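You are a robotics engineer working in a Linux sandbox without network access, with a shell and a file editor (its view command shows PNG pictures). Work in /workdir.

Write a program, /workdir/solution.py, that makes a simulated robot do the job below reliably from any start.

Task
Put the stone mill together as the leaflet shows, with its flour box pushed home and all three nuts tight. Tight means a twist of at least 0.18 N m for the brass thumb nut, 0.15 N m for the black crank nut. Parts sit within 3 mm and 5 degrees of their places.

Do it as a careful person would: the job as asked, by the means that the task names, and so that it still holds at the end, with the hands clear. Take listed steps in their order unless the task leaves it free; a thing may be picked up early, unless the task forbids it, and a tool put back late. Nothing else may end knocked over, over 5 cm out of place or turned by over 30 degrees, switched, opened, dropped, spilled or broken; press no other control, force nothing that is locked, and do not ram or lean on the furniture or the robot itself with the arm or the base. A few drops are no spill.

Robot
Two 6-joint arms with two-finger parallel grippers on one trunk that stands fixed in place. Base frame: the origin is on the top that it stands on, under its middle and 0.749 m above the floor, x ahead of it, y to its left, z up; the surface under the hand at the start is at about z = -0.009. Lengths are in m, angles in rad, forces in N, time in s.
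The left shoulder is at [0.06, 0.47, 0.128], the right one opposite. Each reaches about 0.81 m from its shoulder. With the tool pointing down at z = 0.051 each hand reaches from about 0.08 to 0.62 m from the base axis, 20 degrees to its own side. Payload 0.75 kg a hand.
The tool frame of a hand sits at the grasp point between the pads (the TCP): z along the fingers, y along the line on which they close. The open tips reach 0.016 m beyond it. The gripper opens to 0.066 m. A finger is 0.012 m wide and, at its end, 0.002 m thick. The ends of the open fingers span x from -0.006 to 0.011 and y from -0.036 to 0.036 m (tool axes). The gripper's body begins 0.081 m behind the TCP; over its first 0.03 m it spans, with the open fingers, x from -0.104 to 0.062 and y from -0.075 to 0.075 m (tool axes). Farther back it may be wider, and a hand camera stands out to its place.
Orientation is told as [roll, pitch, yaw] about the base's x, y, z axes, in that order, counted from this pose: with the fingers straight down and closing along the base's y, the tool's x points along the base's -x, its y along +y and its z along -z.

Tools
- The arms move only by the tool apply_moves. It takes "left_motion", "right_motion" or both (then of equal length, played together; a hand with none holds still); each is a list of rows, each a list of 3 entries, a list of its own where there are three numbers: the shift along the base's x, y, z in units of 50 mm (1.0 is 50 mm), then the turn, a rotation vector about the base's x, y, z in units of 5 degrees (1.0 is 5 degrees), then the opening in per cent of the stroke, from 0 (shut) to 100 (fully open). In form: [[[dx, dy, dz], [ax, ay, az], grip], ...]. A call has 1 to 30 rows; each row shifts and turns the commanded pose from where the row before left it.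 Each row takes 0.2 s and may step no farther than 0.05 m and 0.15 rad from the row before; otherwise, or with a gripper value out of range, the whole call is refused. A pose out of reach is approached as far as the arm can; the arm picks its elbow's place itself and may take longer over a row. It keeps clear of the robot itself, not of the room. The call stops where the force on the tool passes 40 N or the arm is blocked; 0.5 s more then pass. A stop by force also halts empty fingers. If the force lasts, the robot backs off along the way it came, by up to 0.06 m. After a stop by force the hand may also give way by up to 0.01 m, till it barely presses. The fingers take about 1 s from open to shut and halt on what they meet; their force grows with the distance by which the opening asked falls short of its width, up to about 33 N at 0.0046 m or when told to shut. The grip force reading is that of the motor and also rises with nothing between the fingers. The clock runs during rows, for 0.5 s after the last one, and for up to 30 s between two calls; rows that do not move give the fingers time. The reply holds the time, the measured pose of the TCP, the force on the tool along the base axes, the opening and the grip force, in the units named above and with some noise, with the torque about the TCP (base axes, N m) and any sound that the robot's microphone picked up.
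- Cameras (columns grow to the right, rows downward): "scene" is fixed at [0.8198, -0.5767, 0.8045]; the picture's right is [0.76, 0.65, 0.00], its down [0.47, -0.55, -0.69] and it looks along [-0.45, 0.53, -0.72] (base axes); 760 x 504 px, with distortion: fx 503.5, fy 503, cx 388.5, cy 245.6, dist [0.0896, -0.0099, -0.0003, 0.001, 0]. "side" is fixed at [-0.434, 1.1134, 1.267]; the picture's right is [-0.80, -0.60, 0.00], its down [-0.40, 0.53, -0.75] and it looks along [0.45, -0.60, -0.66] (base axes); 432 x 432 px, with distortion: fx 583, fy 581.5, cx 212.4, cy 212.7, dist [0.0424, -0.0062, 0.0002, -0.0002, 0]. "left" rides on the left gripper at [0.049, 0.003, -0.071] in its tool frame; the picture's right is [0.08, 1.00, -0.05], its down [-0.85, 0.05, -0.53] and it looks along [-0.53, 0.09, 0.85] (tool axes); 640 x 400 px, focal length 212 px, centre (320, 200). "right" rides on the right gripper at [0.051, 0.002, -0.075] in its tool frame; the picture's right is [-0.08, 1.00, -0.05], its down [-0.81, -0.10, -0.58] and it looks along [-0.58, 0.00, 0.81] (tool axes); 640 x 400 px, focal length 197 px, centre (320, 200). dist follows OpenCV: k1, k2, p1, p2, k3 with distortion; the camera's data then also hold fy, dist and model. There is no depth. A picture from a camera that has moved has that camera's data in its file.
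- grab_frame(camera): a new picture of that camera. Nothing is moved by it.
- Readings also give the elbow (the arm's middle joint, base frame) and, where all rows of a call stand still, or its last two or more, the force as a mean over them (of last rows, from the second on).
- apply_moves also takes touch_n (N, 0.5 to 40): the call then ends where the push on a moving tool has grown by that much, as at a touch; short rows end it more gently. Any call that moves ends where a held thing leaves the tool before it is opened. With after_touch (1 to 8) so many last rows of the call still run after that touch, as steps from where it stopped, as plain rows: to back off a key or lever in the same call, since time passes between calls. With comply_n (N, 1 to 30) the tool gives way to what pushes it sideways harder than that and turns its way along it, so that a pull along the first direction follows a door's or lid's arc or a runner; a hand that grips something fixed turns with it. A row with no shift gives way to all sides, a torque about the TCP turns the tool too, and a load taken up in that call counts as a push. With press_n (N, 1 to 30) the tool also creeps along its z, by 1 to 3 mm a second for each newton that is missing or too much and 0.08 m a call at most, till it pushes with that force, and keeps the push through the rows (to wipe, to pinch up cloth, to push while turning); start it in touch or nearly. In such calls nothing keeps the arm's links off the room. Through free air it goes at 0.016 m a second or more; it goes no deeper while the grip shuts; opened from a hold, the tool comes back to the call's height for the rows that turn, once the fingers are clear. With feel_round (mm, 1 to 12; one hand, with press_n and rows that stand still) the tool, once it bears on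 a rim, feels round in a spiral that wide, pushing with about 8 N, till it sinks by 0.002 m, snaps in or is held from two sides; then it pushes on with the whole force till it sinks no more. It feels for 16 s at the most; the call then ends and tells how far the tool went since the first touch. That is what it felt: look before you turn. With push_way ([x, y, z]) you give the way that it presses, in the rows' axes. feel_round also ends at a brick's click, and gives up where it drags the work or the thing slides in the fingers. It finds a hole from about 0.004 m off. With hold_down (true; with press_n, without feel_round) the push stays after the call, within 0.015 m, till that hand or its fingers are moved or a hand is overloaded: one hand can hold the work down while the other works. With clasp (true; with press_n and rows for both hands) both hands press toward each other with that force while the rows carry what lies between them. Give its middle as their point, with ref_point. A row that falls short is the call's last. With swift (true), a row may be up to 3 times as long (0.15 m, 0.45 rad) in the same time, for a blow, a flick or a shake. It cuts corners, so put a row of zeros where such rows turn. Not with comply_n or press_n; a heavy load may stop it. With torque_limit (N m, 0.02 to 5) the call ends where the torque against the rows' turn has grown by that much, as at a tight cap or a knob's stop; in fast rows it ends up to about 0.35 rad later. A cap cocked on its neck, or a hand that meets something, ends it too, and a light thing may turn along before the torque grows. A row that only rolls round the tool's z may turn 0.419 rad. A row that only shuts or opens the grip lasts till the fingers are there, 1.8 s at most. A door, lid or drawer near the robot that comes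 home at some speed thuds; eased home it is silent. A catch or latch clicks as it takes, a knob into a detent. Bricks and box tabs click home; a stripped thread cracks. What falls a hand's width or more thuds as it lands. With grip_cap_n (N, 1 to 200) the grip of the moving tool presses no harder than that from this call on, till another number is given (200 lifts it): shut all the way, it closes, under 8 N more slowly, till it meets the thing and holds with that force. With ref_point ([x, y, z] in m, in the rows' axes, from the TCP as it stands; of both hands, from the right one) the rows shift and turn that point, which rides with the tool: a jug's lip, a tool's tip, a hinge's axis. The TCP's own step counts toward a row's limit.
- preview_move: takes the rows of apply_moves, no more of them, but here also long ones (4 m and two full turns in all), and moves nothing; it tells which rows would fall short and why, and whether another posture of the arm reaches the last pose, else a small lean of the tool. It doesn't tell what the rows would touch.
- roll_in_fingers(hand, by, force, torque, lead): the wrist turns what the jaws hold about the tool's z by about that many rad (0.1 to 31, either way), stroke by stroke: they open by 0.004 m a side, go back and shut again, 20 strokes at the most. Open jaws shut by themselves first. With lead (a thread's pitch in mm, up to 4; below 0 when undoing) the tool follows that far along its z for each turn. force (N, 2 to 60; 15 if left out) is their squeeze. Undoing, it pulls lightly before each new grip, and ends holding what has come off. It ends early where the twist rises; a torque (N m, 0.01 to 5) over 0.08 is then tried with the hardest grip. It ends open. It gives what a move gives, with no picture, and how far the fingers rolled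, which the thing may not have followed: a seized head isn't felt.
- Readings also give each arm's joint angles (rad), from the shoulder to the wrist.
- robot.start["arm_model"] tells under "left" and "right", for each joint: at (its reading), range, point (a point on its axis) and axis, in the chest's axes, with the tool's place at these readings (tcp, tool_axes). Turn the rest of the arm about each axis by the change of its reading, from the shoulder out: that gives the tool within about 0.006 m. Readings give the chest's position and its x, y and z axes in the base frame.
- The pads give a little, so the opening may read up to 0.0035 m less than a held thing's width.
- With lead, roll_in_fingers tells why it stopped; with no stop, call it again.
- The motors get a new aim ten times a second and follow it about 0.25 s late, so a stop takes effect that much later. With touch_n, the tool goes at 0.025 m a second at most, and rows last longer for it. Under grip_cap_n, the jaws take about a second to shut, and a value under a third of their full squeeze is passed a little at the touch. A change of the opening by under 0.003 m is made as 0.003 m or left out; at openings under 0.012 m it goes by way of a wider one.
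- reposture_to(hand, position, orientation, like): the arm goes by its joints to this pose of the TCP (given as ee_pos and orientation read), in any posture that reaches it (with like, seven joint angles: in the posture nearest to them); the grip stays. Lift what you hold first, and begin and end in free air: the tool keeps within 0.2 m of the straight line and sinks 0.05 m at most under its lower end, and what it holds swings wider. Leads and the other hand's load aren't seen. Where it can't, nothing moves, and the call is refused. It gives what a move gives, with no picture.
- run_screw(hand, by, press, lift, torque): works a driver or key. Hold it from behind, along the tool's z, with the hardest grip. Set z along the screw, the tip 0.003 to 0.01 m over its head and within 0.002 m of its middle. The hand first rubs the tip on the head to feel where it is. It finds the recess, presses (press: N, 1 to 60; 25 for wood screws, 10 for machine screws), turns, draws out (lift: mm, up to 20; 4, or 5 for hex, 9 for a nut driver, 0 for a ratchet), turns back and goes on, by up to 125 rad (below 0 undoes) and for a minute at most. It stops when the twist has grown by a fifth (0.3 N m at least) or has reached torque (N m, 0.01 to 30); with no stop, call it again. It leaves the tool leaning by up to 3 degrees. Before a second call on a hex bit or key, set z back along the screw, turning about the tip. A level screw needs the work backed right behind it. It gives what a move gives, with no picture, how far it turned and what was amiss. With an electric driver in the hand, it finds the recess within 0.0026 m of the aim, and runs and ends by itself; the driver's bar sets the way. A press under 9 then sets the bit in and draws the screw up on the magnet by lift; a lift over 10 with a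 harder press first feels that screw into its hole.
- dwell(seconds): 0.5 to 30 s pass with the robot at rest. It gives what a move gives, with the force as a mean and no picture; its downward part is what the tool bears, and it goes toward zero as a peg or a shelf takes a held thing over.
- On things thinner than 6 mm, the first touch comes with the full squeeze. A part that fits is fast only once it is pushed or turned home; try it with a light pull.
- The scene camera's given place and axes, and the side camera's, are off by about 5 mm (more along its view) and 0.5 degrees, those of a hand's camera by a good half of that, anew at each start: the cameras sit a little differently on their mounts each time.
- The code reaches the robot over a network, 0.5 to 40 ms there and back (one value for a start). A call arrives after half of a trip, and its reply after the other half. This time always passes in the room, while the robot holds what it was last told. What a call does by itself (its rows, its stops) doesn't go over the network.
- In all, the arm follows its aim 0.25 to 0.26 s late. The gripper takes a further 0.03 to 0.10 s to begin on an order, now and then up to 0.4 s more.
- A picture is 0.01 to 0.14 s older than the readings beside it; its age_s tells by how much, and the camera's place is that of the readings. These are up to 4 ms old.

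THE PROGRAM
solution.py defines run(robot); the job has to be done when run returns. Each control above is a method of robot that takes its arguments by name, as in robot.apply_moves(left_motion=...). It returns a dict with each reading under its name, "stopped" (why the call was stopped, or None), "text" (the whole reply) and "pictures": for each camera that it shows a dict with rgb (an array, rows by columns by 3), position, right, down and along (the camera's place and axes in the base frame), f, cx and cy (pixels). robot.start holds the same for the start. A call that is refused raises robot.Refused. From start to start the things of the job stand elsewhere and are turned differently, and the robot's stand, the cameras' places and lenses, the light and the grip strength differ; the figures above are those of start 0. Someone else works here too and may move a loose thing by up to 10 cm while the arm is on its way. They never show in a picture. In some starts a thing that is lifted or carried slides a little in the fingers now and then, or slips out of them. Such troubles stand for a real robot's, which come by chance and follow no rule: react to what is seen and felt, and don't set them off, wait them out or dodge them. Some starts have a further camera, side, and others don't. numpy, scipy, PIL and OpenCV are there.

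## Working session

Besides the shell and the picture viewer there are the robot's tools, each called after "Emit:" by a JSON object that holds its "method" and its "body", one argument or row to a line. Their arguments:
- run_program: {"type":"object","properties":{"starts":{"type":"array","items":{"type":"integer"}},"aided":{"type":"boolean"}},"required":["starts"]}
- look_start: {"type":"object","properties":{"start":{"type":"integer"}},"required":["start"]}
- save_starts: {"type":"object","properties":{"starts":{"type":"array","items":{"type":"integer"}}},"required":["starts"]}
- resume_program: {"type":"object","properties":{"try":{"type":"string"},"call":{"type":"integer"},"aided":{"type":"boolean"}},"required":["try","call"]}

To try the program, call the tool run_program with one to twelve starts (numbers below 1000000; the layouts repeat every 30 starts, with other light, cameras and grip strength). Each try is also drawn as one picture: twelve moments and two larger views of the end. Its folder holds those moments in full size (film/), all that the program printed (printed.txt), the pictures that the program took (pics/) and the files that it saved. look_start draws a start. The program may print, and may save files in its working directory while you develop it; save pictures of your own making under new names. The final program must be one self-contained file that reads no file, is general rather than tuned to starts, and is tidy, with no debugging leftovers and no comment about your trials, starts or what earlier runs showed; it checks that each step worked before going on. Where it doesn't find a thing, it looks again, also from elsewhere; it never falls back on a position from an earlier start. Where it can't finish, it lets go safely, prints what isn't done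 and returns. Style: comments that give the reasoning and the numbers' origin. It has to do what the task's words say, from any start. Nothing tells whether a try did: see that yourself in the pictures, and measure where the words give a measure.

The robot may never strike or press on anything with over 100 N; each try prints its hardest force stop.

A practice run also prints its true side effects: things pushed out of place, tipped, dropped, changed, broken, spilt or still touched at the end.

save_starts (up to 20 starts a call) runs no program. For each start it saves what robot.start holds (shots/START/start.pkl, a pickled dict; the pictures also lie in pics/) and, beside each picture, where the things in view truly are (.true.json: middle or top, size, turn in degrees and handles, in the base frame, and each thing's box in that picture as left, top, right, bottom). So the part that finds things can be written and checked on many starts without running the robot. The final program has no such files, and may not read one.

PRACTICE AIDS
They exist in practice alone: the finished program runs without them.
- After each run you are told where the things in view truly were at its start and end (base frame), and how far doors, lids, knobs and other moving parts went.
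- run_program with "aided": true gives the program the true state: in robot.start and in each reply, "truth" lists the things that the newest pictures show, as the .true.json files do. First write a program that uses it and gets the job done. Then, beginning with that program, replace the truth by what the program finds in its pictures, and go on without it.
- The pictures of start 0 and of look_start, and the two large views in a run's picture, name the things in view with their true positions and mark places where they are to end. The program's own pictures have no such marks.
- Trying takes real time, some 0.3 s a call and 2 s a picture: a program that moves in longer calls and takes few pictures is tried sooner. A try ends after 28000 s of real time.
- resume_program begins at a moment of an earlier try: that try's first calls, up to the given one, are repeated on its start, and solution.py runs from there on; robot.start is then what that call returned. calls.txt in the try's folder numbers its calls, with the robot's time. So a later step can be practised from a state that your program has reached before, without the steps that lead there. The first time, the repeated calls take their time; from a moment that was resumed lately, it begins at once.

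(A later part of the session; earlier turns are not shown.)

Emit:
{"method": "run_program", "body": {
  "starts": [214,216,217,219,221,222,224,225,226,228,231,232],
  "aided": true
}}

```text
start 214: the program ran to its end; ended at 699 s after 331 calls; force stops 0; side effects: none; picture: runs/030_start214/film.png
truly, at the start (base frame, m): flour box middle [0.261, 0.496, 0.02], turned -37.0 degrees; brass bush middle [0.182, -0.009, 0.012], turned -111.0 degrees; grey bed stone middle [0.394, -0.17, 0.008], turned 84.0 degrees; steel spindle middle [0.456, -0.048, 0.081], turned -7.0 degrees; beige runner stone middle [0.091, 0.222, 0.009], turned -149.0 degrees; stone casing middle [0.355, 0.299, 0.022], turned -171.0 degrees; wooden hopper middle [0.306, -0.057, 0.022], turned 11.0 degrees; black pillar middle [0.249, 0.258, 0.022], turned 59.0 degrees; black pillar middle [0.391, 0.45, 0.022], turned 123.0 degrees; green bridge middle [0.462, 0.065, 0.004], turned 134.0 degrees; orange crank middle [0.087, -0.295, 0.026], turned 74.0 degrees; brass thumb nut middle [0.046, -0.088, 0.007], turned 87.0 degrees; brass thumb nut middle [0.413, -0.234, 0.007], turned 17.0 degrees; black crank nut middle [0.132, 0.293, 0.009], turned 81.0 degrees; spindle block middle [0.456, -0.048, 0.013], turned -42.0 degrees
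truly, at the end (base frame, m): flour box middle [0.306, 0.118, 0.029], turned -87.0 degrees; brass bush middle [0.326, 0.119, 0.068], turned -94.0 degrees; grey bed stone middle [0.326, 0.119, 0.077], turned -88.0 degrees; steel spindle middle [0.499, -0.082, 0.023], turned 160.0 degrees; beige runner stone middle [0.091, 0.222, 0.009], turned -149.0 degrees; stone casing middle [0.355, 0.299, 0.022], turned -171.0 degrees; wooden hopper middle [0.306, -0.057, 0.022], turned 11.0 degrees; black pillar middle [0.249, 0.258, 0.022], turned 59.0 degrees; black pillar middle [0.391, 0.45, 0.022], turned 123.0 degrees; green bridge middle [0.462, 0.065, 0.004], turned 134.0 degrees; orange crank middle [0.087, -0.295, 0.026], turned 74.0 degrees; brass thumb nut middle [0.413, -0.234, 0.007], turned 17.0 degrees; black crank nut middle [0.132, 0.293, 0.009], turned 81.0 degrees; spindle block middle [0.455, -0.043, 0.013], turned -42.0 degrees
At the spindle: the spindle lies otherwise than planned.
At the spindle: the left arm doesn't reach there.
CRASH self.loose
                 ~~~^^^^^^^^^^^^^^^^^^^^^^^^^^^^^^^^^^^^^^^^^^^^^^^^^^^^^^^^^^^^^^^^^^^
                      if part.name == name), key=lambda found: found[0].cost)
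                      ^^^^^^^^^^^^^^^^^^^^^^^^^^^^^^^^^^^^^^^^^^^^^^^^^^^^^^^
ValueError: min() iterable argument is empty

start 216: the program ran to its end; ended at 1126 s after 553 calls; force stops 0; side effects: none; picture: runs/030_start216/film.png
truly, at the start (base frame, m): flour box middle [0.363, 0.444, 0.012], turned 163.0 degrees; brass bush middle [0.576, -0.166, 0.004], turned -132.0 degrees; grey bed stone middle [0.346, 0.3, 0.0], turned -64.0 degrees; steel spindle middle [0.488, -0.047, 0.073], turned 91.0 degrees; beige runner stone middle [0.17, -0.03, 0.001], turned -64.0 degrees; stone casing middle [0.132, 0.201, 0.014], turned 166.0 degrees; wooden hopper middle [0.316, -0.101, 0.014], turned 57.0 degrees; black pillar middle [0.267, 0.313, 0.014], turned -20.0 degrees; black pillar middle [0.488, 0.112, 0.014], turned -155.0 degrees; green bridge middle [0.254, -0.238, -0.004], turned -35.0 degrees; orange crank middle [0.394, -0.226, 0.018], turned -55.0 degrees; brass thumb nut middle [0.307, 0.011, -0.001], turned -84.0 degrees; brass thumb nut middle [0.405, 0.313, -0.001], turned 1.0 degrees; black crank nut middle [0.45, -0.385, 0.001], turned 139.0 degrees; spindle block middle [0.488, -0.047, 0.005], turned -85.0 degrees; leaflet middle [0.595, 0.431, 0.122], turned -92.0 degrees
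truly, at the end (base frame, m): flour box middle [0.361, 0.437, 0.012], turned 163.0 degrees; brass bush middle [0.576, -0.166, 0.004], turned -132.0 degrees; grey bed stone middle [0.346, 0.3, 0.0], turned -64.0 degrees; steel spindle middle [0.488, -0.047, 0.073], turned 91.0 degrees; beige runner stone middle [0.17, -0.03, 0.001], turned -64.0 degrees; stone casing middle [0.132, 0.201, 0.014], turned 166.0 degrees; wooden hopper middle [0.316, -0.101, 0.014], turned 57.0 degrees; black pillar middle [0.267, 0.313, 0.014], turned -20.0 degrees; black pillar middle [0.488, 0.112, 0.014], turned -155.0 degrees; green bridge middle [0.254, -0.238, -0.004], turned -35.0 degrees; orange crank middle [0.394, -0.226, 0.018], turned -55.0 degrees; brass thumb nut middle [0.307, 0.011, -0.001], turned -84.0 degrees; brass thumb nut middle [0.405, 0.313, -0.001], turned 1.0 degrees; black crank nut middle [0.45, -0.385, 0.001], turned 139.0 degrees; leaflet middle [0.595, 0.431, 0.122], turned -92.0 degrees
At the box: the box isn't where it was.
At the box: the box isn't where it was.
Stopped, since this is nowhere to be seen: box. Not done: box, bush, bed, spindle, runner, casing, hopper, pillar, pillar, bridge, thumb nut, thumb nut, crank, crank nut.

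start 217: the program ran to its end; ended at 1085 s after 505 calls; force stops 1, the hardest at 40 N; side effects: none; picture: runs/030_start217/film.png
truly, at the start (base frame, m): flour box middle [0.091, 0.305, 0.01], turned -128.0 degrees; brass bush middle [0.436, 0.041, 0.003], turned 97.0 degrees; grey bed stone middle [0.282, -0.135, -0.001], turned -58.0 degrees; steel spindle middle [0.392, -0.107, 0.065], turned 69.0 degrees; beige runner stone middle [0.277, 0.307, 0.0], turned 6.0 degrees; stone casing middle [0.136, 0.024, 0.012], turned -106.0 degrees; wooden hopper middle [0.159, -0.272, 0.012], turned 96.0 degrees; black pillar middle [0.365, 0.315, 0.012], turned -121.0 degrees; black pillar middle [0.276, 0.447, 0.012], turned -33.0 degrees; green bridge middle [0.54, 0.025, -0.004], turned -25.0 degrees; orange crank middle [0.537, -0.103, 0.016], turned -57.0 degrees; brass thumb nut middle [0.616, -0.168, -0.002], turned -132.0 degrees; brass thumb nut middle [0.397, -0.387, -0.002], turned 117.0 degrees; black crank nut middle [0.455, -0.256, 0.0], turned -140.0 degrees; spindle block middle [0.392, -0.107, 0.004], turned -74.0 degrees; leaflet middle [0.596, 0.305, 0.13], turned -88.0 degrees
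truly, at the end (base frame, m): flour box middle [0.314, 0.024, 0.019], turned -87.0 degrees; brass bush middle [0.334, 0.025, 0.053], turned 145.0 degrees; grey bed stone middle [0.334, 0.025, 0.061], turned -87.0 degrees; steel spindle middle [0.447, -0.067, 0.011], turned -65.0 degrees; beige runner stone middle [0.277, 0.307, 0.0], turned 6.0 degrees; stone casing middle [0.371, 0.416, 0.012], turned -106.0 degrees; wooden hopper middle [0.159, -0.272, 0.012], turned 96.0 degrees; black pillar middle [0.365, 0.315, 0.012], turned -121.0 degrees; black pillar middle [0.276, 0.447, 0.012], turned -33.0 degrees; green bridge middle [0.54, 0.025, -0.004], turned -25.0 degrees; orange crank middle [0.537, -0.103, 0.016], turned -57.0 degrees; brass thumb nut middle [0.616, -0.168, -0.002], turned -132.0 degrees; brass thumb nut middle [0.397, -0.387, -0.002], turned 117.0 degrees; black crank nut middle [0.455, -0.256, 0.0], turned -140.0 degrees; leaflet middle [0.596, 0.305, 0.13], turned -88.0 degrees
At the bed: the bed lies otherwise than planned.
At the spindle: the spindle lies otherwise than planned.
At the spindle: the spindle slipped out of the fingers.
At the spindle: the spindle isn't where it was.
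Stopped, since no hand can get at the spindle. Not done: spindle, runner, casing, hopper, pillar, pillar, bridge, thumb nut, thumb nut, crank, crank nut.

start 219: the program ran to its end; ended at 2737 s after 1443 calls; force stops 1, the hardest at 40 N; side effects: none; picture: runs/030_start219/film.png
truly, at the start (base frame, m): flour box middle [0.537, -0.044, 0.018], turned -131.0 degrees; brass bush middle [0.269, -0.05, 0.011], turned 40.0 degrees; grey bed stone middle [0.243, 0.338, 0.007], turned 28.0 degrees; steel spindle middle [0.414, -0.052, 0.073], turned -78.0 degrees; beige runner stone middle [0.205, 0.006, 0.008], turned 102.0 degrees; stone casing middle [0.51, 0.169, 0.02], turned -33.0 degrees; wooden hopper middle [0.186, 0.156, 0.02], turned 12.0 degrees; black pillar middle [0.301, 0.287, 0.02], turned 70.0 degrees; black pillar middle [0.087, 0.264, 0.02], turned 178.0 degrees; green bridge middle [0.206, -0.117, 0.004], turned 105.0 degrees; orange crank middle [0.453, -0.318, 0.024], turned 117.0 degrees; brass thumb nut middle [0.203, -0.229, 0.006], turned -21.0 degrees; brass thumb nut middle [0.108, -0.023, 0.006], turned 10.0 degrees; black crank nut middle [0.262, 0.466, 0.008], turned 48.0 degrees; spindle block middle [0.414, -0.052, 0.012], turned -74.0 degrees; leaflet middle [0.517, 0.493, 0.128], turned -73.0 degrees
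truly, at the end (base frame, m): flour box middle [0.343, 0.133, 0.026], turned -89.0 degrees; brass bush middle [0.361, 0.135, 0.061], turned 19.0 degrees; grey bed stone middle [0.361, 0.134, 0.069], turned 91.0 degrees; steel spindle middle [0.362, 0.134, 0.123], turned -97.0 degrees; beige runner stone middle [0.362, 0.134, 0.085], turned -1.0 degrees; stone casing middle [0.362, 0.134, 0.082], turned -89.0 degrees; wooden hopper middle [0.362, 0.134, 0.116], turned 53.0 degrees; black pillar middle [0.361, 0.187, 0.123], turned -17.0 degrees; black pillar middle [0.363, 0.082, 0.123], turned 134.0 degrees; green bridge middle [0.362, 0.134, 0.149], turned 91.0 degrees; orange crank middle [0.362, 0.097, 0.198], turned -89.0 degrees; brass thumb nut middle [0.363, 0.082, 0.16], turned 31.0 degrees; brass thumb nut middle [0.361, 0.187, 0.16], turned 32.0 degrees; black crank nut middle [0.361, 0.133, 0.194], turned -163.0 degrees; leaflet middle [0.517, 0.493, 0.128], turned -73.0 degrees
At the bed: the bed lies otherwise than planned.
At the bed: the bed slipped out of the fingers.
At the bed: the bed lies otherwise than planned.
At the runner: the runner lies otherwise than planned.
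At the casing: the casing slipped out of the fingers.
At the casing: the casing isn't where it was.
At the thumb nut: the thumb nut isn't where it was.
At the thumb nut: the thumb nut slipped out of the fingers.
At the thumb nut: the thumb nut lies otherwise than planned.
At the crank: the crank slipped out of the fingers.
At the crank nut: the crank nut slipped out of the fingers.
The mill is put together.

start 221: the program ran to its end; ended at 1640 s after 777 calls; force stops 1, the hardest at 40 N; side effects: none; picture: runs/030_start221/film.png
truly, at the start (base frame, m): flour box middle [0.511, -0.08, 0.016], turned 160.0 degrees; brass bush middle [0.548, 0.078, 0.008], turned 34.0 degrees; grey bed stone middle [0.158, 0.165, 0.004], turned -177.0 degrees; steel spindle middle [0.629, 0.037, 0.077], turned 42.0 degrees; beige runner stone middle [0.249, 0.043, 0.005], turned -56.0 degrees; stone casing middle [0.434, 0.23, 0.018], turned -17.0 degrees; wooden hopper middle [0.191, 0.283, 0.018], turned 97.0 degrees; black pillar middle [0.504, 0.311, 0.018], turned 32.0 degrees; black pillar middle [0.5, 0.123, 0.018], turned 74.0 degrees; green bridge middle [0.137, 0.021, 0.0], turned 132.0 degrees; orange crank middle [0.458, -0.224, 0.022], turned -63.0 degrees; brass thumb nut middle [0.177, -0.264, 0.003], turned 23.0 degrees; brass thumb nut middle [0.36, -0.204, 0.003], turned -85.0 degrees; black crank nut middle [0.454, 0.411, 0.005], turned -46.0 degrees; leaflet middle [0.657, 0.338, 0.133], turned -83.0 degrees; spindle block middle [0.629, 0.037, 0.009], turned -91.0 degrees
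truly, at the end (base frame, m): flour box middle [0.37, 0.075, 0.025], turned -86.0 degrees; brass bush middle [0.391, 0.077, 0.064], turned 128.0 degrees; grey bed stone middle [0.391, 0.077, 0.072], turned -87.0 degrees; steel spindle middle [0.384, 0.088, 0.086], turned 107.0 degrees; beige runner stone middle [0.264, 0.35, 0.005], turned -165.0 degrees; stone casing middle [0.434, 0.23, 0.018], turned -17.0 degrees; wooden hopper middle [0.191, 0.283, 0.018], turned 97.0 degrees; black pillar middle [0.504, 0.311, 0.018], turned 32.0 degrees; black pillar middle [0.499, 0.121, 0.018], turned 74.0 degrees; green bridge middle [0.137, 0.021, 0.0], turned 132.0 degrees; orange crank middle [0.458, -0.224, 0.022], turned -63.0 degrees; brass thumb nut middle [0.177, -0.264, 0.003], turned 23.0 degrees; brass thumb nut middle [0.36, -0.204, 0.003], turned -85.0 degrees; black crank nut middle [0.454, 0.411, 0.005], turned -46.0 degrees
At the box: the runner lies otherwise than planned.
At the bed: the bed lies otherwise than planned.
At the spindle: the spindle lies otherwise than planned.
At the spindle: the spindle slipped out of the fingers.
At the spindle: the spindle lies otherwise than planned.
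At the spindle: the spindle isn't where it was.
At the spindle: the spindle isn't where it was.
At the spindle: the spindle isn't where it was.
At the spindle: the spindle isn't where it was.
Stopped, since no hand can get at the spindle. Not done: spindle, runner, casing, hopper, pillar, pillar, bridge, thumb nut, thumb nut, crank, crank nut.

start 222: the program ran to its end; ended at 2543 s after 1282 calls; force stops 1, the hardest at 40 N; side effects: none; picture: runs/030_start222/film.png
truly, at the start (base frame, m): flour box middle [0.524, -0.108, 0.015], turned -102.0 degrees; brass bush middle [0.167, -0.163, 0.007], turned -98.0 degrees; grey bed stone middle [0.24, 0.453, 0.003], turned -102.0 degrees; steel spindle middle [0.528, 0.077, 0.074], turned -11.0 degrees; beige runner stone middle [0.609, 0.022, 0.005], turned -147.0 degrees; stone casing middle [0.132, 0.157, 0.017], turned 162.0 degrees; wooden hopper middle [0.339, 0.483, 0.017], turned -179.0 degrees; black pillar middle [0.424, 0.598, 0.017], turned 73.0 degrees; black pillar middle [0.021, 0.321, 0.017], turned 34.0 degrees; green bridge middle [0.391, -0.311, 0.0], turned 154.0 degrees; orange crank middle [0.313, -0.166, 0.021], turned -87.0 degrees; brass thumb nut middle [0.231, -0.068, 0.003], turned 15.0 degrees; brass thumb nut middle [0.261, 0.62, 0.003], turned -70.0 degrees; black crank nut middle [0.322, -0.032, 0.004], turned 82.0 degrees; leaflet middle [0.597, 0.43, 0.138], turned -88.0 degrees; spindle block middle [0.528, 0.077, 0.008], turned -110.0 degrees
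truly, at the end (base frame, m): flour box middle [0.311, 0.141, 0.024], turned -87.0 degrees; brass bush middle [0.331, 0.143, 0.062], turned -26.0 degrees; grey bed stone middle [0.331, 0.143, 0.07], turned -87.0 degrees; steel spindle middle [0.331, 0.143, 0.127], turned 7.0 degrees; beige runner stone middle [0.331, 0.143, 0.087], turned 6.0 degrees; stone casing middle [0.331, 0.142, 0.084], turned 93.0 degrees; wooden hopper middle [0.332, 0.142, 0.12], turned 157.0 degrees; black pillar middle [0.328, 0.2, 0.128], turned -73.0 degrees; black pillar middle [0.335, 0.086, 0.128], turned -136.0 degrees; green bridge middle [0.331, 0.142, 0.155], turned 94.0 degrees; orange crank middle [0.313, -0.166, 0.021], turned -87.0 degrees; brass thumb nut middle [0.006, 0.059, 0.009], turned 33.0 degrees; brass thumb nut middle [0.334, 0.087, 0.168], turned -85.0 degrees; black crank nut middle [0.322, -0.032, 0.004], turned 82.0 degrees; leaflet middle [0.597, 0.43, 0.138], turned -88.0 degrees
At the box: the casing slipped out of the fingers.
At the bush: the bush slipped out of the fingers.
At the bed: the bed lies otherwise than planned.
At the runner: the runner lies otherwise than planned.
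At the pillar: the pillar slipped out of the fingers.
At the thumb nut: the thumb nut isn't where it was.
At the thumb nut: the thumb nut isn't where it was.
At the thumb nut: the thumb nut isn't where it was.
At the thumb nut: the thumb nut isn't where it was.
At the thumb nut: the thumb nut lies otherwise than planned.
Stopped, since no hand can get at the thumb nut. Not done: thumb nut, crank, crank nut.

start 224: the program ran to its end; ended at 3382 s after 1812 calls; force stops 10, the hardest at 44 N; side effects: none; picture: runs/030_start224/film.png
truly, at the start (base frame, m): flour box middle [0.483, 0.418, 0.012], turned 135.0 degrees; brass bush middle [0.274, -0.145, 0.003], turned -129.0 degrees; grey bed stone middle [0.451, -0.249, -0.001], turned 125.0 degrees; steel spindle middle [0.366, -0.19, 0.073], turned -66.0 degrees; beige runner stone middle [0.143, 0.129, 0.001], turned -103.0 degrees; stone casing middle [0.26, 0.429, 0.014], turned -5.0 degrees; wooden hopper middle [0.202, -0.008, 0.013], turned -34.0 degrees; black pillar middle [0.306, 0.204, 0.014], turned -160.0 degrees; black pillar middle [0.37, 0.3, 0.014], turned -159.0 degrees; green bridge middle [0.104, -0.328, -0.004], turned 160.0 degrees; orange crank middle [0.553, -0.186, 0.018], turned -89.0 degrees; brass thumb nut middle [0.543, -0.406, -0.001], turned -168.0 degrees; brass thumb nut middle [0.43, 0.202, -0.001], turned 48.0 degrees; black crank nut middle [0.38, -0.264, 0.001], turned -162.0 degrees; spindle block middle [0.366, -0.191, 0.004], turned -90.0 degrees
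truly, at the end (base frame, m): flour box middle [0.38, 0.02, 0.022], turned -90.0 degrees; brass bush middle [0.401, 0.021, 0.06], turned 20.0 degrees; steel spindle middle [0.401, 0.021, 0.128], turned -88.0 degrees; beige runner stone middle [0.4, 0.021, 0.087], turned 2.0 degrees; stone casing middle [0.402, 0.021, 0.083], turned 90.0 degrees; wooden hopper middle [0.402, 0.021, 0.121], turned 31.0 degrees; black pillar middle [0.401, 0.079, 0.129], turned 108.0 degrees; black pillar middle [0.402, -0.038, 0.129], turned -176.0 degrees; green bridge middle [0.401, 0.021, 0.157], turned -90.0 degrees; orange crank middle [0.553, -0.186, 0.018], turned -89.0 degrees; brass thumb nut middle [0.409, -0.001, 0.177], turned 161.0 degrees; brass thumb nut middle [0.401, -0.038, 0.17], turned -75.0 degrees; black crank nut middle [0.38, -0.264, 0.001], turned -162.0 degrees; spindle block middle [0.364, -0.192, 0.004], turned -90.0 degrees
At the box: the hopper isn't where it was.
At the bed: the bed lies otherwise than planned.
At the spindle: the spindle lies otherwise than planned.
At the runner: the runner lies otherwise than planned.
At the runner: the runner slipped out of the fingers.
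At the runner: the runner lies otherwise than planned.
At the hopper: the hopper slipped out of the fingers.
At the bridge: the bridge had to be dragged into reach.
At the thumb nut: the thumb nut slipped out of the fingers.
At the thumb nut: the thumb nut isn't where it was.
At the thumb nut: the thumb nut isn't where it was.
At the thumb nut: the thumb nut isn't where it was.
At the thumb nut: the thumb nut isn't where it was.
Stopped, since this is nowhere to be seen: thumb nut. Not done: thumb nut, crank, crank nut.

start 225: the program ran to its end; ended at 690 s after 332 calls; force stops 4, the hardest at 40 N; side effects: none; picture: runs/030_start225/film.png
truly, at the start (base frame, m): flour box middle [0.169, 0.276, 0.014], turned 21.0 degrees; brass bush middle [0.295, -0.196, 0.006], turned 180.0 degrees; grey bed stone middle [0.188, 0.093, 0.002], turned -43.0 degrees; steel spindle middle [0.586, -0.112, 0.072], turned 48.0 degrees; beige runner stone middle [0.224, -0.247, 0.003], turned 148.0 degrees; stone casing middle [0.191, -0.075, 0.016], turned 144.0 degrees; wooden hopper middle [0.313, 0.38, 0.015], turned -83.0 degrees; black pillar middle [0.447, 0.131, 0.016], turned 130.0 degrees; black pillar middle [0.498, -0.03, 0.016], turned 140.0 degrees; green bridge middle [0.418, -0.246, -0.002], turned 69.0 degrees; orange crank middle [0.362, -0.51, 0.02], turned 3.0 degrees; brass thumb nut middle [0.489, -0.118, 0.001], turned 10.0 degrees; brass thumb nut middle [0.306, -0.309, 0.001], turned -142.0 degrees; black crank nut middle [0.525, -0.389, 0.003], turned -43.0 degrees; leaflet middle [0.595, 0.239, 0.116], turned -90.0 degrees; spindle block middle [0.586, -0.112, 0.007], turned -82.0 degrees
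truly, at the end (base frame, m): flour box middle [0.33, -0.074, 0.023], turned -84.0 degrees; brass bush middle [0.35, -0.072, 0.06], turned 35.0 degrees; grey bed stone middle [0.35, -0.072, 0.068], turned -84.0 degrees; steel spindle middle [0.666, -0.077, -0.001], turned -40.0 degrees; beige runner stone middle [0.224, -0.247, 0.003], turned 148.0 degrees; stone casing middle [0.262, -0.422, 0.016], turned 135.0 degrees; wooden hopper middle [0.313, 0.38, 0.015], turned -83.0 degrees; black pillar middle [0.447, 0.131, 0.016], turned 130.0 degrees; black pillar middle [0.498, -0.03, 0.016], turned 140.0 degrees; green bridge middle [0.418, -0.246, -0.002], turned 69.0 degrees; orange crank middle [0.362, -0.51, 0.02], turned 3.0 degrees; brass thumb nut middle [0.489, -0.118, 0.001], turned 10.0 degrees; brass thumb nut middle [0.306, -0.309, 0.001], turned -142.0 degrees; black crank nut middle [0.525, -0.389, 0.003], turned -43.0 degrees; spindle block middle [0.584, -0.112, 0.007], turned -85.0 degrees; leaflet middle [0.595, 0.239, 0.116], turned -90.0 degrees
At the bed: the bed lies otherwise than planned.
At the spindle: the spindle lies otherwise than planned.
At the spindle: the right arm doesn't reach there.
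CRASH self.loose
                 ~~~^^^^^^^^^^^^^^^^^^^^^^^^^^^^^^^^^^^^^^^^^^^^^^^^^^^^^^^^^^^^^^^^^^^
                      if part.name == name), key=lambda found: found[0].cost)
                      ^^^^^^^^^^^^^^^^^^^^^^^^^^^^^^^^^^^^^^^^^^^^^^^^^^^^^^^
ValueError: min() iterable argument is empty

start 226: the program ran to its end; ended at 2774 s after 1565 calls; force stops 5, the hardest at 56 N; side effects: none; picture: runs/030_start226/film.png
truly, at the start (base frame, m): flour box middle [0.464, 0.295, 0.011], turned 77.0 degrees; brass bush middle [0.273, 0.2, 0.004], turned 78.0 degrees; grey bed stone middle [0.501, -0.163, 0.0], turned -17.0 degrees; steel spindle middle [0.62, -0.037, 0.067], turned -166.0 degrees; beige runner stone middle [0.291, 0.021, 0.001], turned 156.0 degrees; stone casing middle [0.256, 0.495, 0.013], turned 20.0 degrees; wooden hopper middle [0.142, -0.27, 0.013], turned -64.0 degrees; black pillar middle [0.515, 0.467, 0.013], turned 72.0 degrees; black pillar middle [0.56, 0.12, 0.013], turned -72.0 degrees; green bridge middle [0.269, 0.078, -0.003], turned -175.0 degrees; orange crank middle [0.381, -0.26, 0.017], turned -50.0 degrees; brass thumb nut middle [0.571, -0.187, -0.001], turned 97.0 degrees; brass thumb nut middle [0.154, 0.016, -0.001], turned 92.0 degrees; black crank nut middle [0.33, 0.134, 0.001], turned 169.0 degrees; spindle block middle [0.62, -0.037, 0.005], turned -106.0 degrees
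truly, at the end (base frame, m): flour box middle [0.393, 0.074, 0.02], turned -91.0 degrees; brass bush middle [0.412, 0.075, 0.055], turned 131.0 degrees; grey bed stone middle [0.412, 0.075, 0.063], turned -92.0 degrees; steel spindle middle [0.412, 0.074, 0.117], turned 172.0 degrees; beige runner stone middle [0.412, 0.075, 0.079], turned 178.0 degrees; stone casing middle [0.413, 0.074, 0.076], turned 89.0 degrees; wooden hopper middle [0.413, 0.075, 0.111], turned -10.0 degrees; black pillar middle [0.411, 0.021, 0.118], turned -20.0 degrees; black pillar middle [0.413, 0.128, 0.118], turned -140.0 degrees; green bridge middle [0.412, 0.074, 0.144], turned 88.0 degrees; orange crank middle [0.412, 0.036, 0.194], turned -91.0 degrees; brass thumb nut middle [0.411, 0.021, 0.156], turned 86.0 degrees; brass thumb nut middle [0.414, 0.128, 0.156], turned 134.0 degrees; black crank nut middle [0.412, 0.073, 0.19], turned 60.0 degrees
At the box: the runner lies otherwise than planned.
At the bush: the bush slipped out of the fingers.
At the bed: the bed lies otherwise than planned.
At the spindle: the spindle lies otherwise than planned.
At the thumb nut: the thumb nut slipped out of the fingers.
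At the crank nut: the crank nut slipped out of the fingers.
The mill is put together.

start 228: the program ran to its end; ended at 1150 s after 600 calls; force stops 2, the hardest at 53 N; side effects: none; picture: runs/030_start228/film.png
truly, at the start (base frame, m): flour box middle [0.454, 0.399, 0.014], turned 49.0 degrees; brass bush middle [0.444, -0.229, 0.006], turned -113.0 degrees; grey bed stone middle [0.118, -0.189, 0.002], turned 125.0 degrees; steel spindle middle [0.551, -0.016, 0.071], turned 179.0 degrees; beige runner stone middle [0.485, 0.22, 0.004], turned 165.0 degrees; stone casing middle [0.291, 0.412, 0.016], turned 146.0 degrees; wooden hopper middle [0.433, -0.015, 0.016], turned -61.0 degrees; black pillar middle [0.317, 0.565, 0.016], turned 45.0 degrees; black pillar middle [0.036, 0.347, 0.016], turned 179.0 degrees; green bridge middle [0.306, 0.174, -0.001], turned -84.0 degrees; orange crank middle [0.546, -0.138, 0.02], turned 148.0 degrees; brass thumb nut middle [0.204, 0.167, 0.002], turned -76.0 degrees; brass thumb nut middle [0.543, 0.148, 0.002], turned -36.0 degrees; black crank nut middle [0.335, -0.155, 0.004], turned -20.0 degrees; leaflet middle [0.653, 0.441, 0.134], turned -86.0 degrees
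truly, at the end (base frame, m): flour box middle [0.379, 0.134, 0.023], turned -87.0 degrees; brass bush middle [0.398, 0.135, 0.059], turned -11.0 degrees; grey bed stone middle [0.398, 0.136, 0.067], turned -87.0 degrees; steel spindle middle [0.398, 0.136, 0.123], turned -180.0 degrees; beige runner stone middle [0.398, 0.135, 0.084], turned -178.0 degrees; stone casing middle [0.398, 0.136, 0.081], turned 93.0 degrees; wooden hopper middle [0.417, -0.008, 0.016], turned -38.0 degrees; black pillar middle [0.317, 0.565, 0.016], turned 45.0 degrees; black pillar middle [0.036, 0.347, 0.016], turned 179.0 degrees; green bridge middle [0.12, 0.245, -0.001], turned -14.0 degrees; orange crank middle [0.546, -0.138, 0.02], turned 148.0 degrees; brass thumb nut middle [0.187, 0.315, 0.002], turned -15.0 degrees; brass thumb nut middle [0.543, 0.148, 0.002], turned -36.0 degrees; black crank nut middle [0.335, -0.155, 0.004], turned -20.0 degrees; spindle block middle [0.55, -0.015, 0.007], turned -55.0 degrees
At the bed: the bed lies otherwise than planned.
At the spindle: the spindle lies otherwise than planned.
At the runner: the runner lies otherwise than planned.
At the hopper: the left arm doesn't reach there.
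CRASH self.loose
                 ~~~^^^^^^^^^^^^^^^^^^^^^^^^^^^^^^^^^^^^^^^^^^^^^^^^^^^^^^^^^^^^^^^^^^^
                      if part.name == name), key=lambda found: found[0].cost)
                      ^^^^^^^^^^^^^^^^^^^^^^^^^^^^^^^^^^^^^^^^^^^^^^^^^^^^^^^
ValueError: min() iterable argument is empty

start 231: the program ran to its end; ended at 1179 s after 588 calls; force stops 3, the hardest at 40 N; side effects: none; picture: runs/030_start231/film.png
truly, at the start (base frame, m): flour box middle [0.346, 0.226, 0.015], turned -108.0 degrees; brass bush middle [0.437, 0.141, 0.007], turned 108.0 degrees; grey bed stone middle [0.282, -0.024, 0.003], turned -7.0 degrees; steel spindle middle [0.509, -0.186, 0.074], turned 68.0 degrees; beige runner stone middle [0.2, 0.072, 0.004], turned -81.0 degrees; stone casing middle [0.45, -0.391, 0.017], turned -57.0 degrees; wooden hopper middle [0.263, 0.4, 0.016], turned -167.0 degrees; black pillar middle [0.527, 0.118, 0.017], turned 171.0 degrees; black pillar middle [0.525, 0.29, 0.017], turned 111.0 degrees; green bridge middle [0.349, -0.212, 0.0], turned -101.0 degrees; orange crank middle [0.152, -0.09, 0.021], turned -129.0 degrees; brass thumb nut middle [0.597, 0.02, 0.002], turned 16.0 degrees; brass thumb nut middle [0.306, -0.122, 0.002], turned 59.0 degrees; black crank nut middle [0.122, -0.294, 0.004], turned 126.0 degrees; spindle block middle [0.509, -0.187, 0.008], turned -82.0 degrees; leaflet middle [0.687, 0.293, 0.126], turned -97.0 degrees
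truly, at the end (base frame, m): flour box middle [0.357, 0.016, 0.024], turned -95.0 degrees; brass bush middle [0.438, 0.12, 0.009], turned 103.0 degrees; grey bed stone middle [0.162, 0.279, 0.003], turned 15.0 degrees; steel spindle middle [0.509, -0.186, 0.074], turned 68.0 degrees; beige runner stone middle [0.126, 0.173, 0.004], turned -60.0 degrees; stone casing middle [0.45, -0.391, 0.017], turned -57.0 degrees; wooden hopper middle [0.263, 0.4, 0.016], turned -167.0 degrees; black pillar middle [0.527, 0.118, 0.017], turned 171.0 degrees; black pillar middle [0.525, 0.29, 0.017], turned 111.0 degrees; green bridge middle [0.349, -0.212, 0.0], turned -101.0 degrees; orange crank middle [0.152, -0.09, 0.021], turned -129.0 degrees; brass thumb nut middle [0.597, 0.02, 0.002], turned 16.0 degrees; brass thumb nut middle [0.306, -0.122, 0.002], turned 59.0 degrees; black crank nut middle [0.122, -0.294, 0.004], turned 126.0 degrees
At the box: the bed lies otherwise than planned.
At the box: the runner lies otherwise than planned.
At the bush: the bush slipped out of the fingers.
Stopped, since this is nowhere to be seen: bush. Not done: bush, bed, spindle, runner, casing, hopper, pillar, pillar, bridge, thumb nut, thumb nut, crank, crank nut.

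start 232: the program ran to its end; ended at 1296 s after 661 calls; force stops 0; side effects: none; picture: runs/030_start232/film.png
truly, at the start (base frame, m): flour box middle [0.119, 0.304, 0.013], turned -72.0 degrees; brass bush middle [0.433, -0.317, 0.005], turned 19.0 degrees; grey bed stone middle [0.177, 0.016, 0.001], turned -11.0 degrees; steel spindle middle [0.382, -0.275, 0.073], turned 55.0 degrees; beige runner stone middle [0.124, -0.283, 0.002], turned 95.0 degrees; stone casing middle [0.191, -0.173, 0.015], turned -91.0 degrees; wooden hopper middle [0.385, 0.103, 0.014], turned -110.0 degrees; black pillar middle [0.251, 0.21, 0.015], turned -143.0 degrees; black pillar middle [0.378, 0.231, 0.015], turned 82.0 degrees; green bridge middle [0.564, -0.25, -0.003], turned -164.0 degrees; orange crank middle [0.481, -0.415, 0.019], turned 85.0 degrees; brass thumb nut middle [0.337, -0.466, 0.0], turned -110.0 degrees; brass thumb nut middle [0.483, -0.123, 0.0], turned -116.0 degrees; black crank nut middle [0.077, -0.104, 0.002], turned -11.0 degrees; spindle block middle [0.382, -0.275, 0.006], turned -109.0 degrees; leaflet middle [0.621, 0.281, 0.121], turned -96.0 degrees
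truly, at the end (base frame, m): flour box middle [0.325, -0.047, 0.022], turned -90.0 degrees; brass bush middle [0.345, -0.048, 0.061], turned -48.0 degrees; grey bed stone middle [0.346, -0.048, 0.069], turned -91.0 degrees; steel spindle middle [0.345, -0.048, 0.128], turned 94.0 degrees; beige runner stone middle [0.345, -0.047, 0.087], turned -176.0 degrees; stone casing middle [0.345, -0.048, 0.083], turned -90.0 degrees; wooden hopper middle [0.345, -0.049, 0.121], turned -71.0 degrees; black pillar middle [0.21, 0.213, 0.003], turned -98.0 degrees; black pillar middle [0.346, -0.106, 0.129], turned 34.0 degrees; green bridge middle [0.564, -0.25, -0.003], turned -164.0 degrees; orange crank middle [0.481, -0.415, 0.019], turned 85.0 degrees; brass thumb nut middle [0.337, -0.466, 0.0], turned -110.0 degrees; brass thumb nut middle [0.483, -0.123, 0.0], turned -116.0 degrees; black crank nut middle [0.077, -0.104, 0.002], turned -11.0 degrees; spindle block middle [0.382, -0.275, 0.006], turned -109.0 degrees
At the box: the bed lies otherwise than planned.
At the spindle: the spindle lies otherwise than planned.
At the runner: the runner lies otherwise than planned.
At the hopper: the hopper isn't where it was.
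At the pillar: the right arm doesn't reach there.
CRASH self.loose
                 ~~~^^^^^^^^^^^^^^^^^^^^^^^^^^^^^^^^^^^^^^^^^^^^^^^^^^^^^^^^^^^^^^^^^^^
                      if part.name == name), key=lambda found: found[0].cost)
                      ^^^^^^^^^^^^^^^^^^^^^^^^^^^^^^^^^^^^^^^^^^^^^^^^^^^^^^^
ValueError: min() iterable argument is empty
```

```bash
cd /workdir && wc -l src/*.py dev/hooks.py dev/x_*.py && ls runs | tail -30
```

```text
   237 src/a_geometry.py
   146 src/b_parts.py
   242 src/c_vision.py
   340 src/d_arm.py
   198 src/e_bench.py
   156 src/f_mill.py
   213 src/g_survey.py
   189 src/h_plans.py
   156 src/i_hands.py
   177 src/j_fit.py
    89 src/k_box.py
   177 src/l_nuts.py
   203 src/m_job.py
   196 dev/hooks.py
    20 dev/x_body.py
    18 dev/x_box.py
    40 dev/x_bush.py
    18 dev/x_drop.py
     2 dev/x_job.py
    11 dev/x_noise.py
    16 dev/x_one.py
    17 dev/x_survey.py
    36 dev/x_topple.py
    41 dev/x_two.py
    35 dev/x_views.py
  2973 total
027_start167
027_start170
028_start0
028_start2
028_start31
028_start33
029_start180
029_start181
029_start182
029_start183
029_start185
029_start188
029_start190
029_start193
029_start197
029_start199
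029_start200
029_start203
030_start214
030_start216
030_start217
030_start219
030_start221
030_start222
030_start224
030_start225
030_start226
030_start228
030_start231
030_start232
```

```bash
cd /workdir && cat src/m_job.py && cat dev/x_drop.py
```

```text
# ======================================================================================
# The job
# ======================================================================================

class Job(Screwer):
    def __init__(self, robot):
        super().__init__(robot)
        self.todo = list(SEATS)
        self.lost = []      # parts that have to be looked for
        self.carried = None  # the plan by which the latest part was taken

    def get_bearings(self):
        """Find the leaflet's stand and the base, calibrate, then find the loose parts."""
        views, self.unseen = [], TALLEST
        for arm in self.arms:
            for swing in (1.0, 1.8, 0.2):  # folded up like this, the arms pass over everything
                self.travel(arm, PARKED + np.eye(6)[0] * swing * arm.mirror)
                views.append(self.look(arm))
            self.park(arm)
        fixed = self.fixed_views()
        self.loose = self.fit_leaflet(views + fixed, self.leaflet_places(views + fixed), (12, 8, 6))
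        for base in self.find_base(fixed)[:2] or self.find_base(views)[:2]:
            if views := self.calibrate(base):
                break
        else:
            raise Stuck("the mill's base is nowhere to be seen")
        rough = [leaflet.pose for leaflet in self.loose] or self.leaflet_places(views)
        self.loose = self.fit_leaflet(views, rough, (10, 6, 4, 2)) or self.loose
        self.find(["block"] + [seat.name for seat in SEATS if seat.name != "spindle"], views)
        self.loose.append(self.spindle_in_block())

    def spindle_in_block(self):
        pose = self.named("block").pose @ shift(z=4 * self.scale * MM)
        return Body("spindle", SHAPES["spindle"], pose, self.scale)

    def goals(self, name):
        """The poses to which the next part of that name is carried, and the way it comes by."""
        seat = next(seat for seat in self.todo if seat.name == name)
        if name == "box":
            return self.box_pose(BOX_OUT)[None], -0.075 * self.mill[0].pose[:3, 0]
        rise = (self.top_gate(seat) - seat.place[2]) * self.scale * MM + HOVER
        return alike(name, self.in_mill(seat.place, seat.yaw)), rise * UP

    def movable(self):
        """The loose parts that can be set down elsewhere; the spindle doesn't stand by itself."""
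        return [part for part in self.loose
                if part.name in HOLDS and (part.name != "spindle" or toppled(part))]

    def shift_aside(self, part, dearest=np.inf, shy_of=()):
        """Move a part to a free and handy place, if there is a plan that costs less than that."""
        plan = self.plan_by_table(part, *self.goals(part.name), shy_of)
        if plan.cost < dearest:
            self.take(part, plan)
            self.set_down(plan.arm, plan.goal)
        return plan.cost < dearest

    def make_room(self, part):
        """No hand gets at the part: shift a close neighbour, or else drag the part itself."""
        for other in sorted(self.movable(), key=lambda other: gap_to([other], part)):
            if (other is not part and gap_to([other], part) < 0.07
                    and self.shift_aside(other, shy_of=[part])):
                return
        plan = self.plan_drag(part)
        if plan.arm is None:
            raise Stuck(f"no hand can get at the {part.name}")
        self.drag(part, plan)

    def in_the_way(self, part):
        """Whether a part lies in the box's lane, or where the growing mill would shut it in."""
        if gap_to([self.lane()], part) < 0 or gap_to(self.mill, part) > 0.08:
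            return gap_to([self.lane()], part) < 0
        earlier = itertools.takewhile(lambda seat: seat.name != part.name, SEATS)
        built = [Body(seat.name, SHAPES[seat.name], self.in_mill(seat.place, seat.yaw), self.scale)
                 for seat in earlier]
        holds, widths, extra = grasps(part)
        now, later = (min(np.min(extra + self.effort(arm, part.pose @ holds, widths + TAKE_SPARE,
                                                     self.lift_way(part), [part], others))
                          for arm in self.arms) for others in ([], built))
        return later > now + 2

    def fetch(self, name):
        """Take up a part in a hold that suits its seat, by way of the table if need be."""
        for _ in range(6):
            plan, part = min(((self.plan(part, *self.goals(name)), part) for part in self.loose
                              if part.name == name), key=lambda found: found[0].cost)
            if plan.cost > 5 and part in self.movable() and self.shift_aside(part, plan.cost - 0.5):
                continue
            if plan.arm is None:
                self.make_room(part)
                continue
            if name in ("runner", "bridge", "crank"):
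                self.measure_spindle(self.inspect(self.named("spindle").to_world([0, 0, 110]), plan.arm))
            self.carried = plan
            return self.take(part, plan)
        raise Stuck(f"no hand can bring the {name} to its seat")

    def put_box_in(self):
        if not self.entered(self.named("box")):
            for part in self.movable():
                if part.name != "box" and self.in_the_way(part):
                    self.shift_aside(part)
            self.fetch("box")
            self.slide_in(self.carried.arm)
        self.push_home(self.named("box"))

    def put_in(self, seat):
        part = next((part for part in self.loose if self.by_seat(part, seat)), None)
        if part is None:
            if not any(arm.held for arm in self.arms):
                self.fetch(seat.name)
            arm = self.carried.arm
            self.put_on(arm, seat, self.carried.goal)
            part = self.let_go(arm)
            self.check_seat(arm, part, seat)
        self.see_home(part, seat)

    def look_for(self, part, seat):
        """Find a lost part: by its seat if it was over that, the spindle in its block, else
        on the table."""
        last = part.middle * [1, 1, 0]
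        if (self.entered(part) and self.seen_in_base(part) if part.name == "box"
                else self.by_seat(part, seat) and self.seen_by_seat(part, seat)):
            return self.loose.append(part)
        if part.name == "spindle":
            part, arm = self.spindle_in_block(), self.nearest(self.named("block").middle)
            self.loose.append(part)  # for the arm to keep clear of
            try:
                views = self.look_at(arm, part.middle, 1)
            finally:
                self.loose.remove(part)
            if self.spot(part, views, 0.015):
                return self.loose.append(part)
        self.find([part.name], near=last)

    def miss(self, part):
        """Note that a part isn't where it was; the spindle may have gone with its block."""
        for body in [self.named("block")] * (part.name == "spindle" and part in self.loose) + [part]:
            self.lost.append(body)
            if body in self.loose:
                self.loose.remove(body)
                self.mirages.append(body.middle)

    def recover(self, seat):
        """Get back to knowing where everything is, and to empty hands but for the spindle."""
        for arm in self.arms:
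            if arm.held and arm.held.name != "spindle":
                self.put_away(arm)
        while self.lost:
            self.look_for(self.lost[0], seat)
            self.lost.pop(0)
        while self.doubtful:
            self.tell_way_up(self.doubtful.pop())

    def put_away(self, arm):
        """Set a held part down at the handiest free place, the spindle in its block."""
        places = ([self.spindle_in_block().pose] if arm.held.name == "spindle"
                  else self.free_places(arm.held, laid_down(arm.held.name, self.scale)))
        places = np.array([alike(arm.held.name, place) for place in places]).reshape(-1, 4, 4)
        tools = places @ inverse(arm.held.pose)
        few = np.argsort(self.strain(arm, tools, 0.05 * UP) + 5 * norm(tools[:, :3, 3] - arm.pose[:3, 3]))[:300]
        costs = self.effort(arm, tools[few], arm.opening + DROP_SPARE, 0.05 * UP, [])
        self.set_down(arm, places[few[costs.argmin()]])

    def do_step(self, seat):
        self.shunned = []
        for _ in range(12):
            try:
                if not self.loose or self.unseen and not self.lost:
                    self.get_bearings()
                self.recover(seat)
                if seat.name == "box":
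                    return self.put_box_in()
                if len(self.mill) + len(self.todo) == len(SEATS) + 1:
                    self.put_in(seat)
                return self.tighten_in_turn(seat) if seat.screwed else None
            except Trouble as trouble:
                print(f"At the {seat.name}: {trouble}.")
                if isinstance(trouble, Moved):
                    self.miss(trouble.part)
        raise Stuck(f"the {seat.name} has failed twelve times")

    def withdraw(self):
        for arm in sorted(self.arms, key=lambda arm: -arm.pose[2, 3]):
            with contextlib.suppress(Trouble):
                if arm.held:
                    self.put_away(arm)
                self.park(arm)

    def work(self):
        try:
            while self.todo:
                self.do_step(self.todo[0])
                self.todo.pop(0)
            print("The mill is put together.")
        except (Stuck, Trouble, self.robot.Refused) as reason:
            print(f"Stopped, since {reason}. Not done: {', '.join(seat.name for seat in self.todo)}.")
        self.withdraw()


def run(robot):
    Job(robot).work()
LIMIT = 9000
DROPS = {'214': 'spindle,thumb nut,crank', '216': 'bush,hopper,crank nut', '217': 'spindle,pillar,bridge', '219': 'bed,casing,crank,crank nut',
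         '221': 'spindle,thumb nut', '222': 'bush,pillar,crank', '224': 'runner,hopper,thumb nut', '225': 'spindle,crank nut',
         '226': 'bush,thumb nut,crank nut', '228': 'pillar,hopper,crank', '231': 'bush,bridge,thumb nut', '232': 'pillar,crank,crank nut'}
DROP = DROPS.get(os.getcwd()[-3:], '').split(',')
@wrap_method(Hands, 'take')
def _(old, s, part, plan):
    old(s, part, plan); arm = plan.arm
    if part.name in DROP and s.todo[0].name == part.name:
        DROP.remove(part.name); log('DROPPING', part.name)
        a = {'spindle': 5, 'pillar': 25, 'bush': 35, 'thumb nut': 60, 'crank nut': 60, 'crank': 30}.get(part.name, 15)
        goals = np.array([shift(z=.015 * (a > 20)) @ arm.pose @ turn(k, g * a * DEG) for k in (0, 1) for g in (-1, 1)])
        q = arm.solve(goals); ok = (slack(q) > 0) & (s.room(arm, q, held=arm.held) > .004)
        if ok.any(): arm.move(goals[ok][-1])
        held, arm.held = arm.held, None
        arm.set_opening(STROKE); arm.move(shift(z=.06) @ arm.pose); arm.held = held
        arm.set_opening(0); arm.set_opening(0)
def run(robot): dev_run(robot, lambda tap: (log(os.getcwd(), DROP), Job(tap).work()))
```

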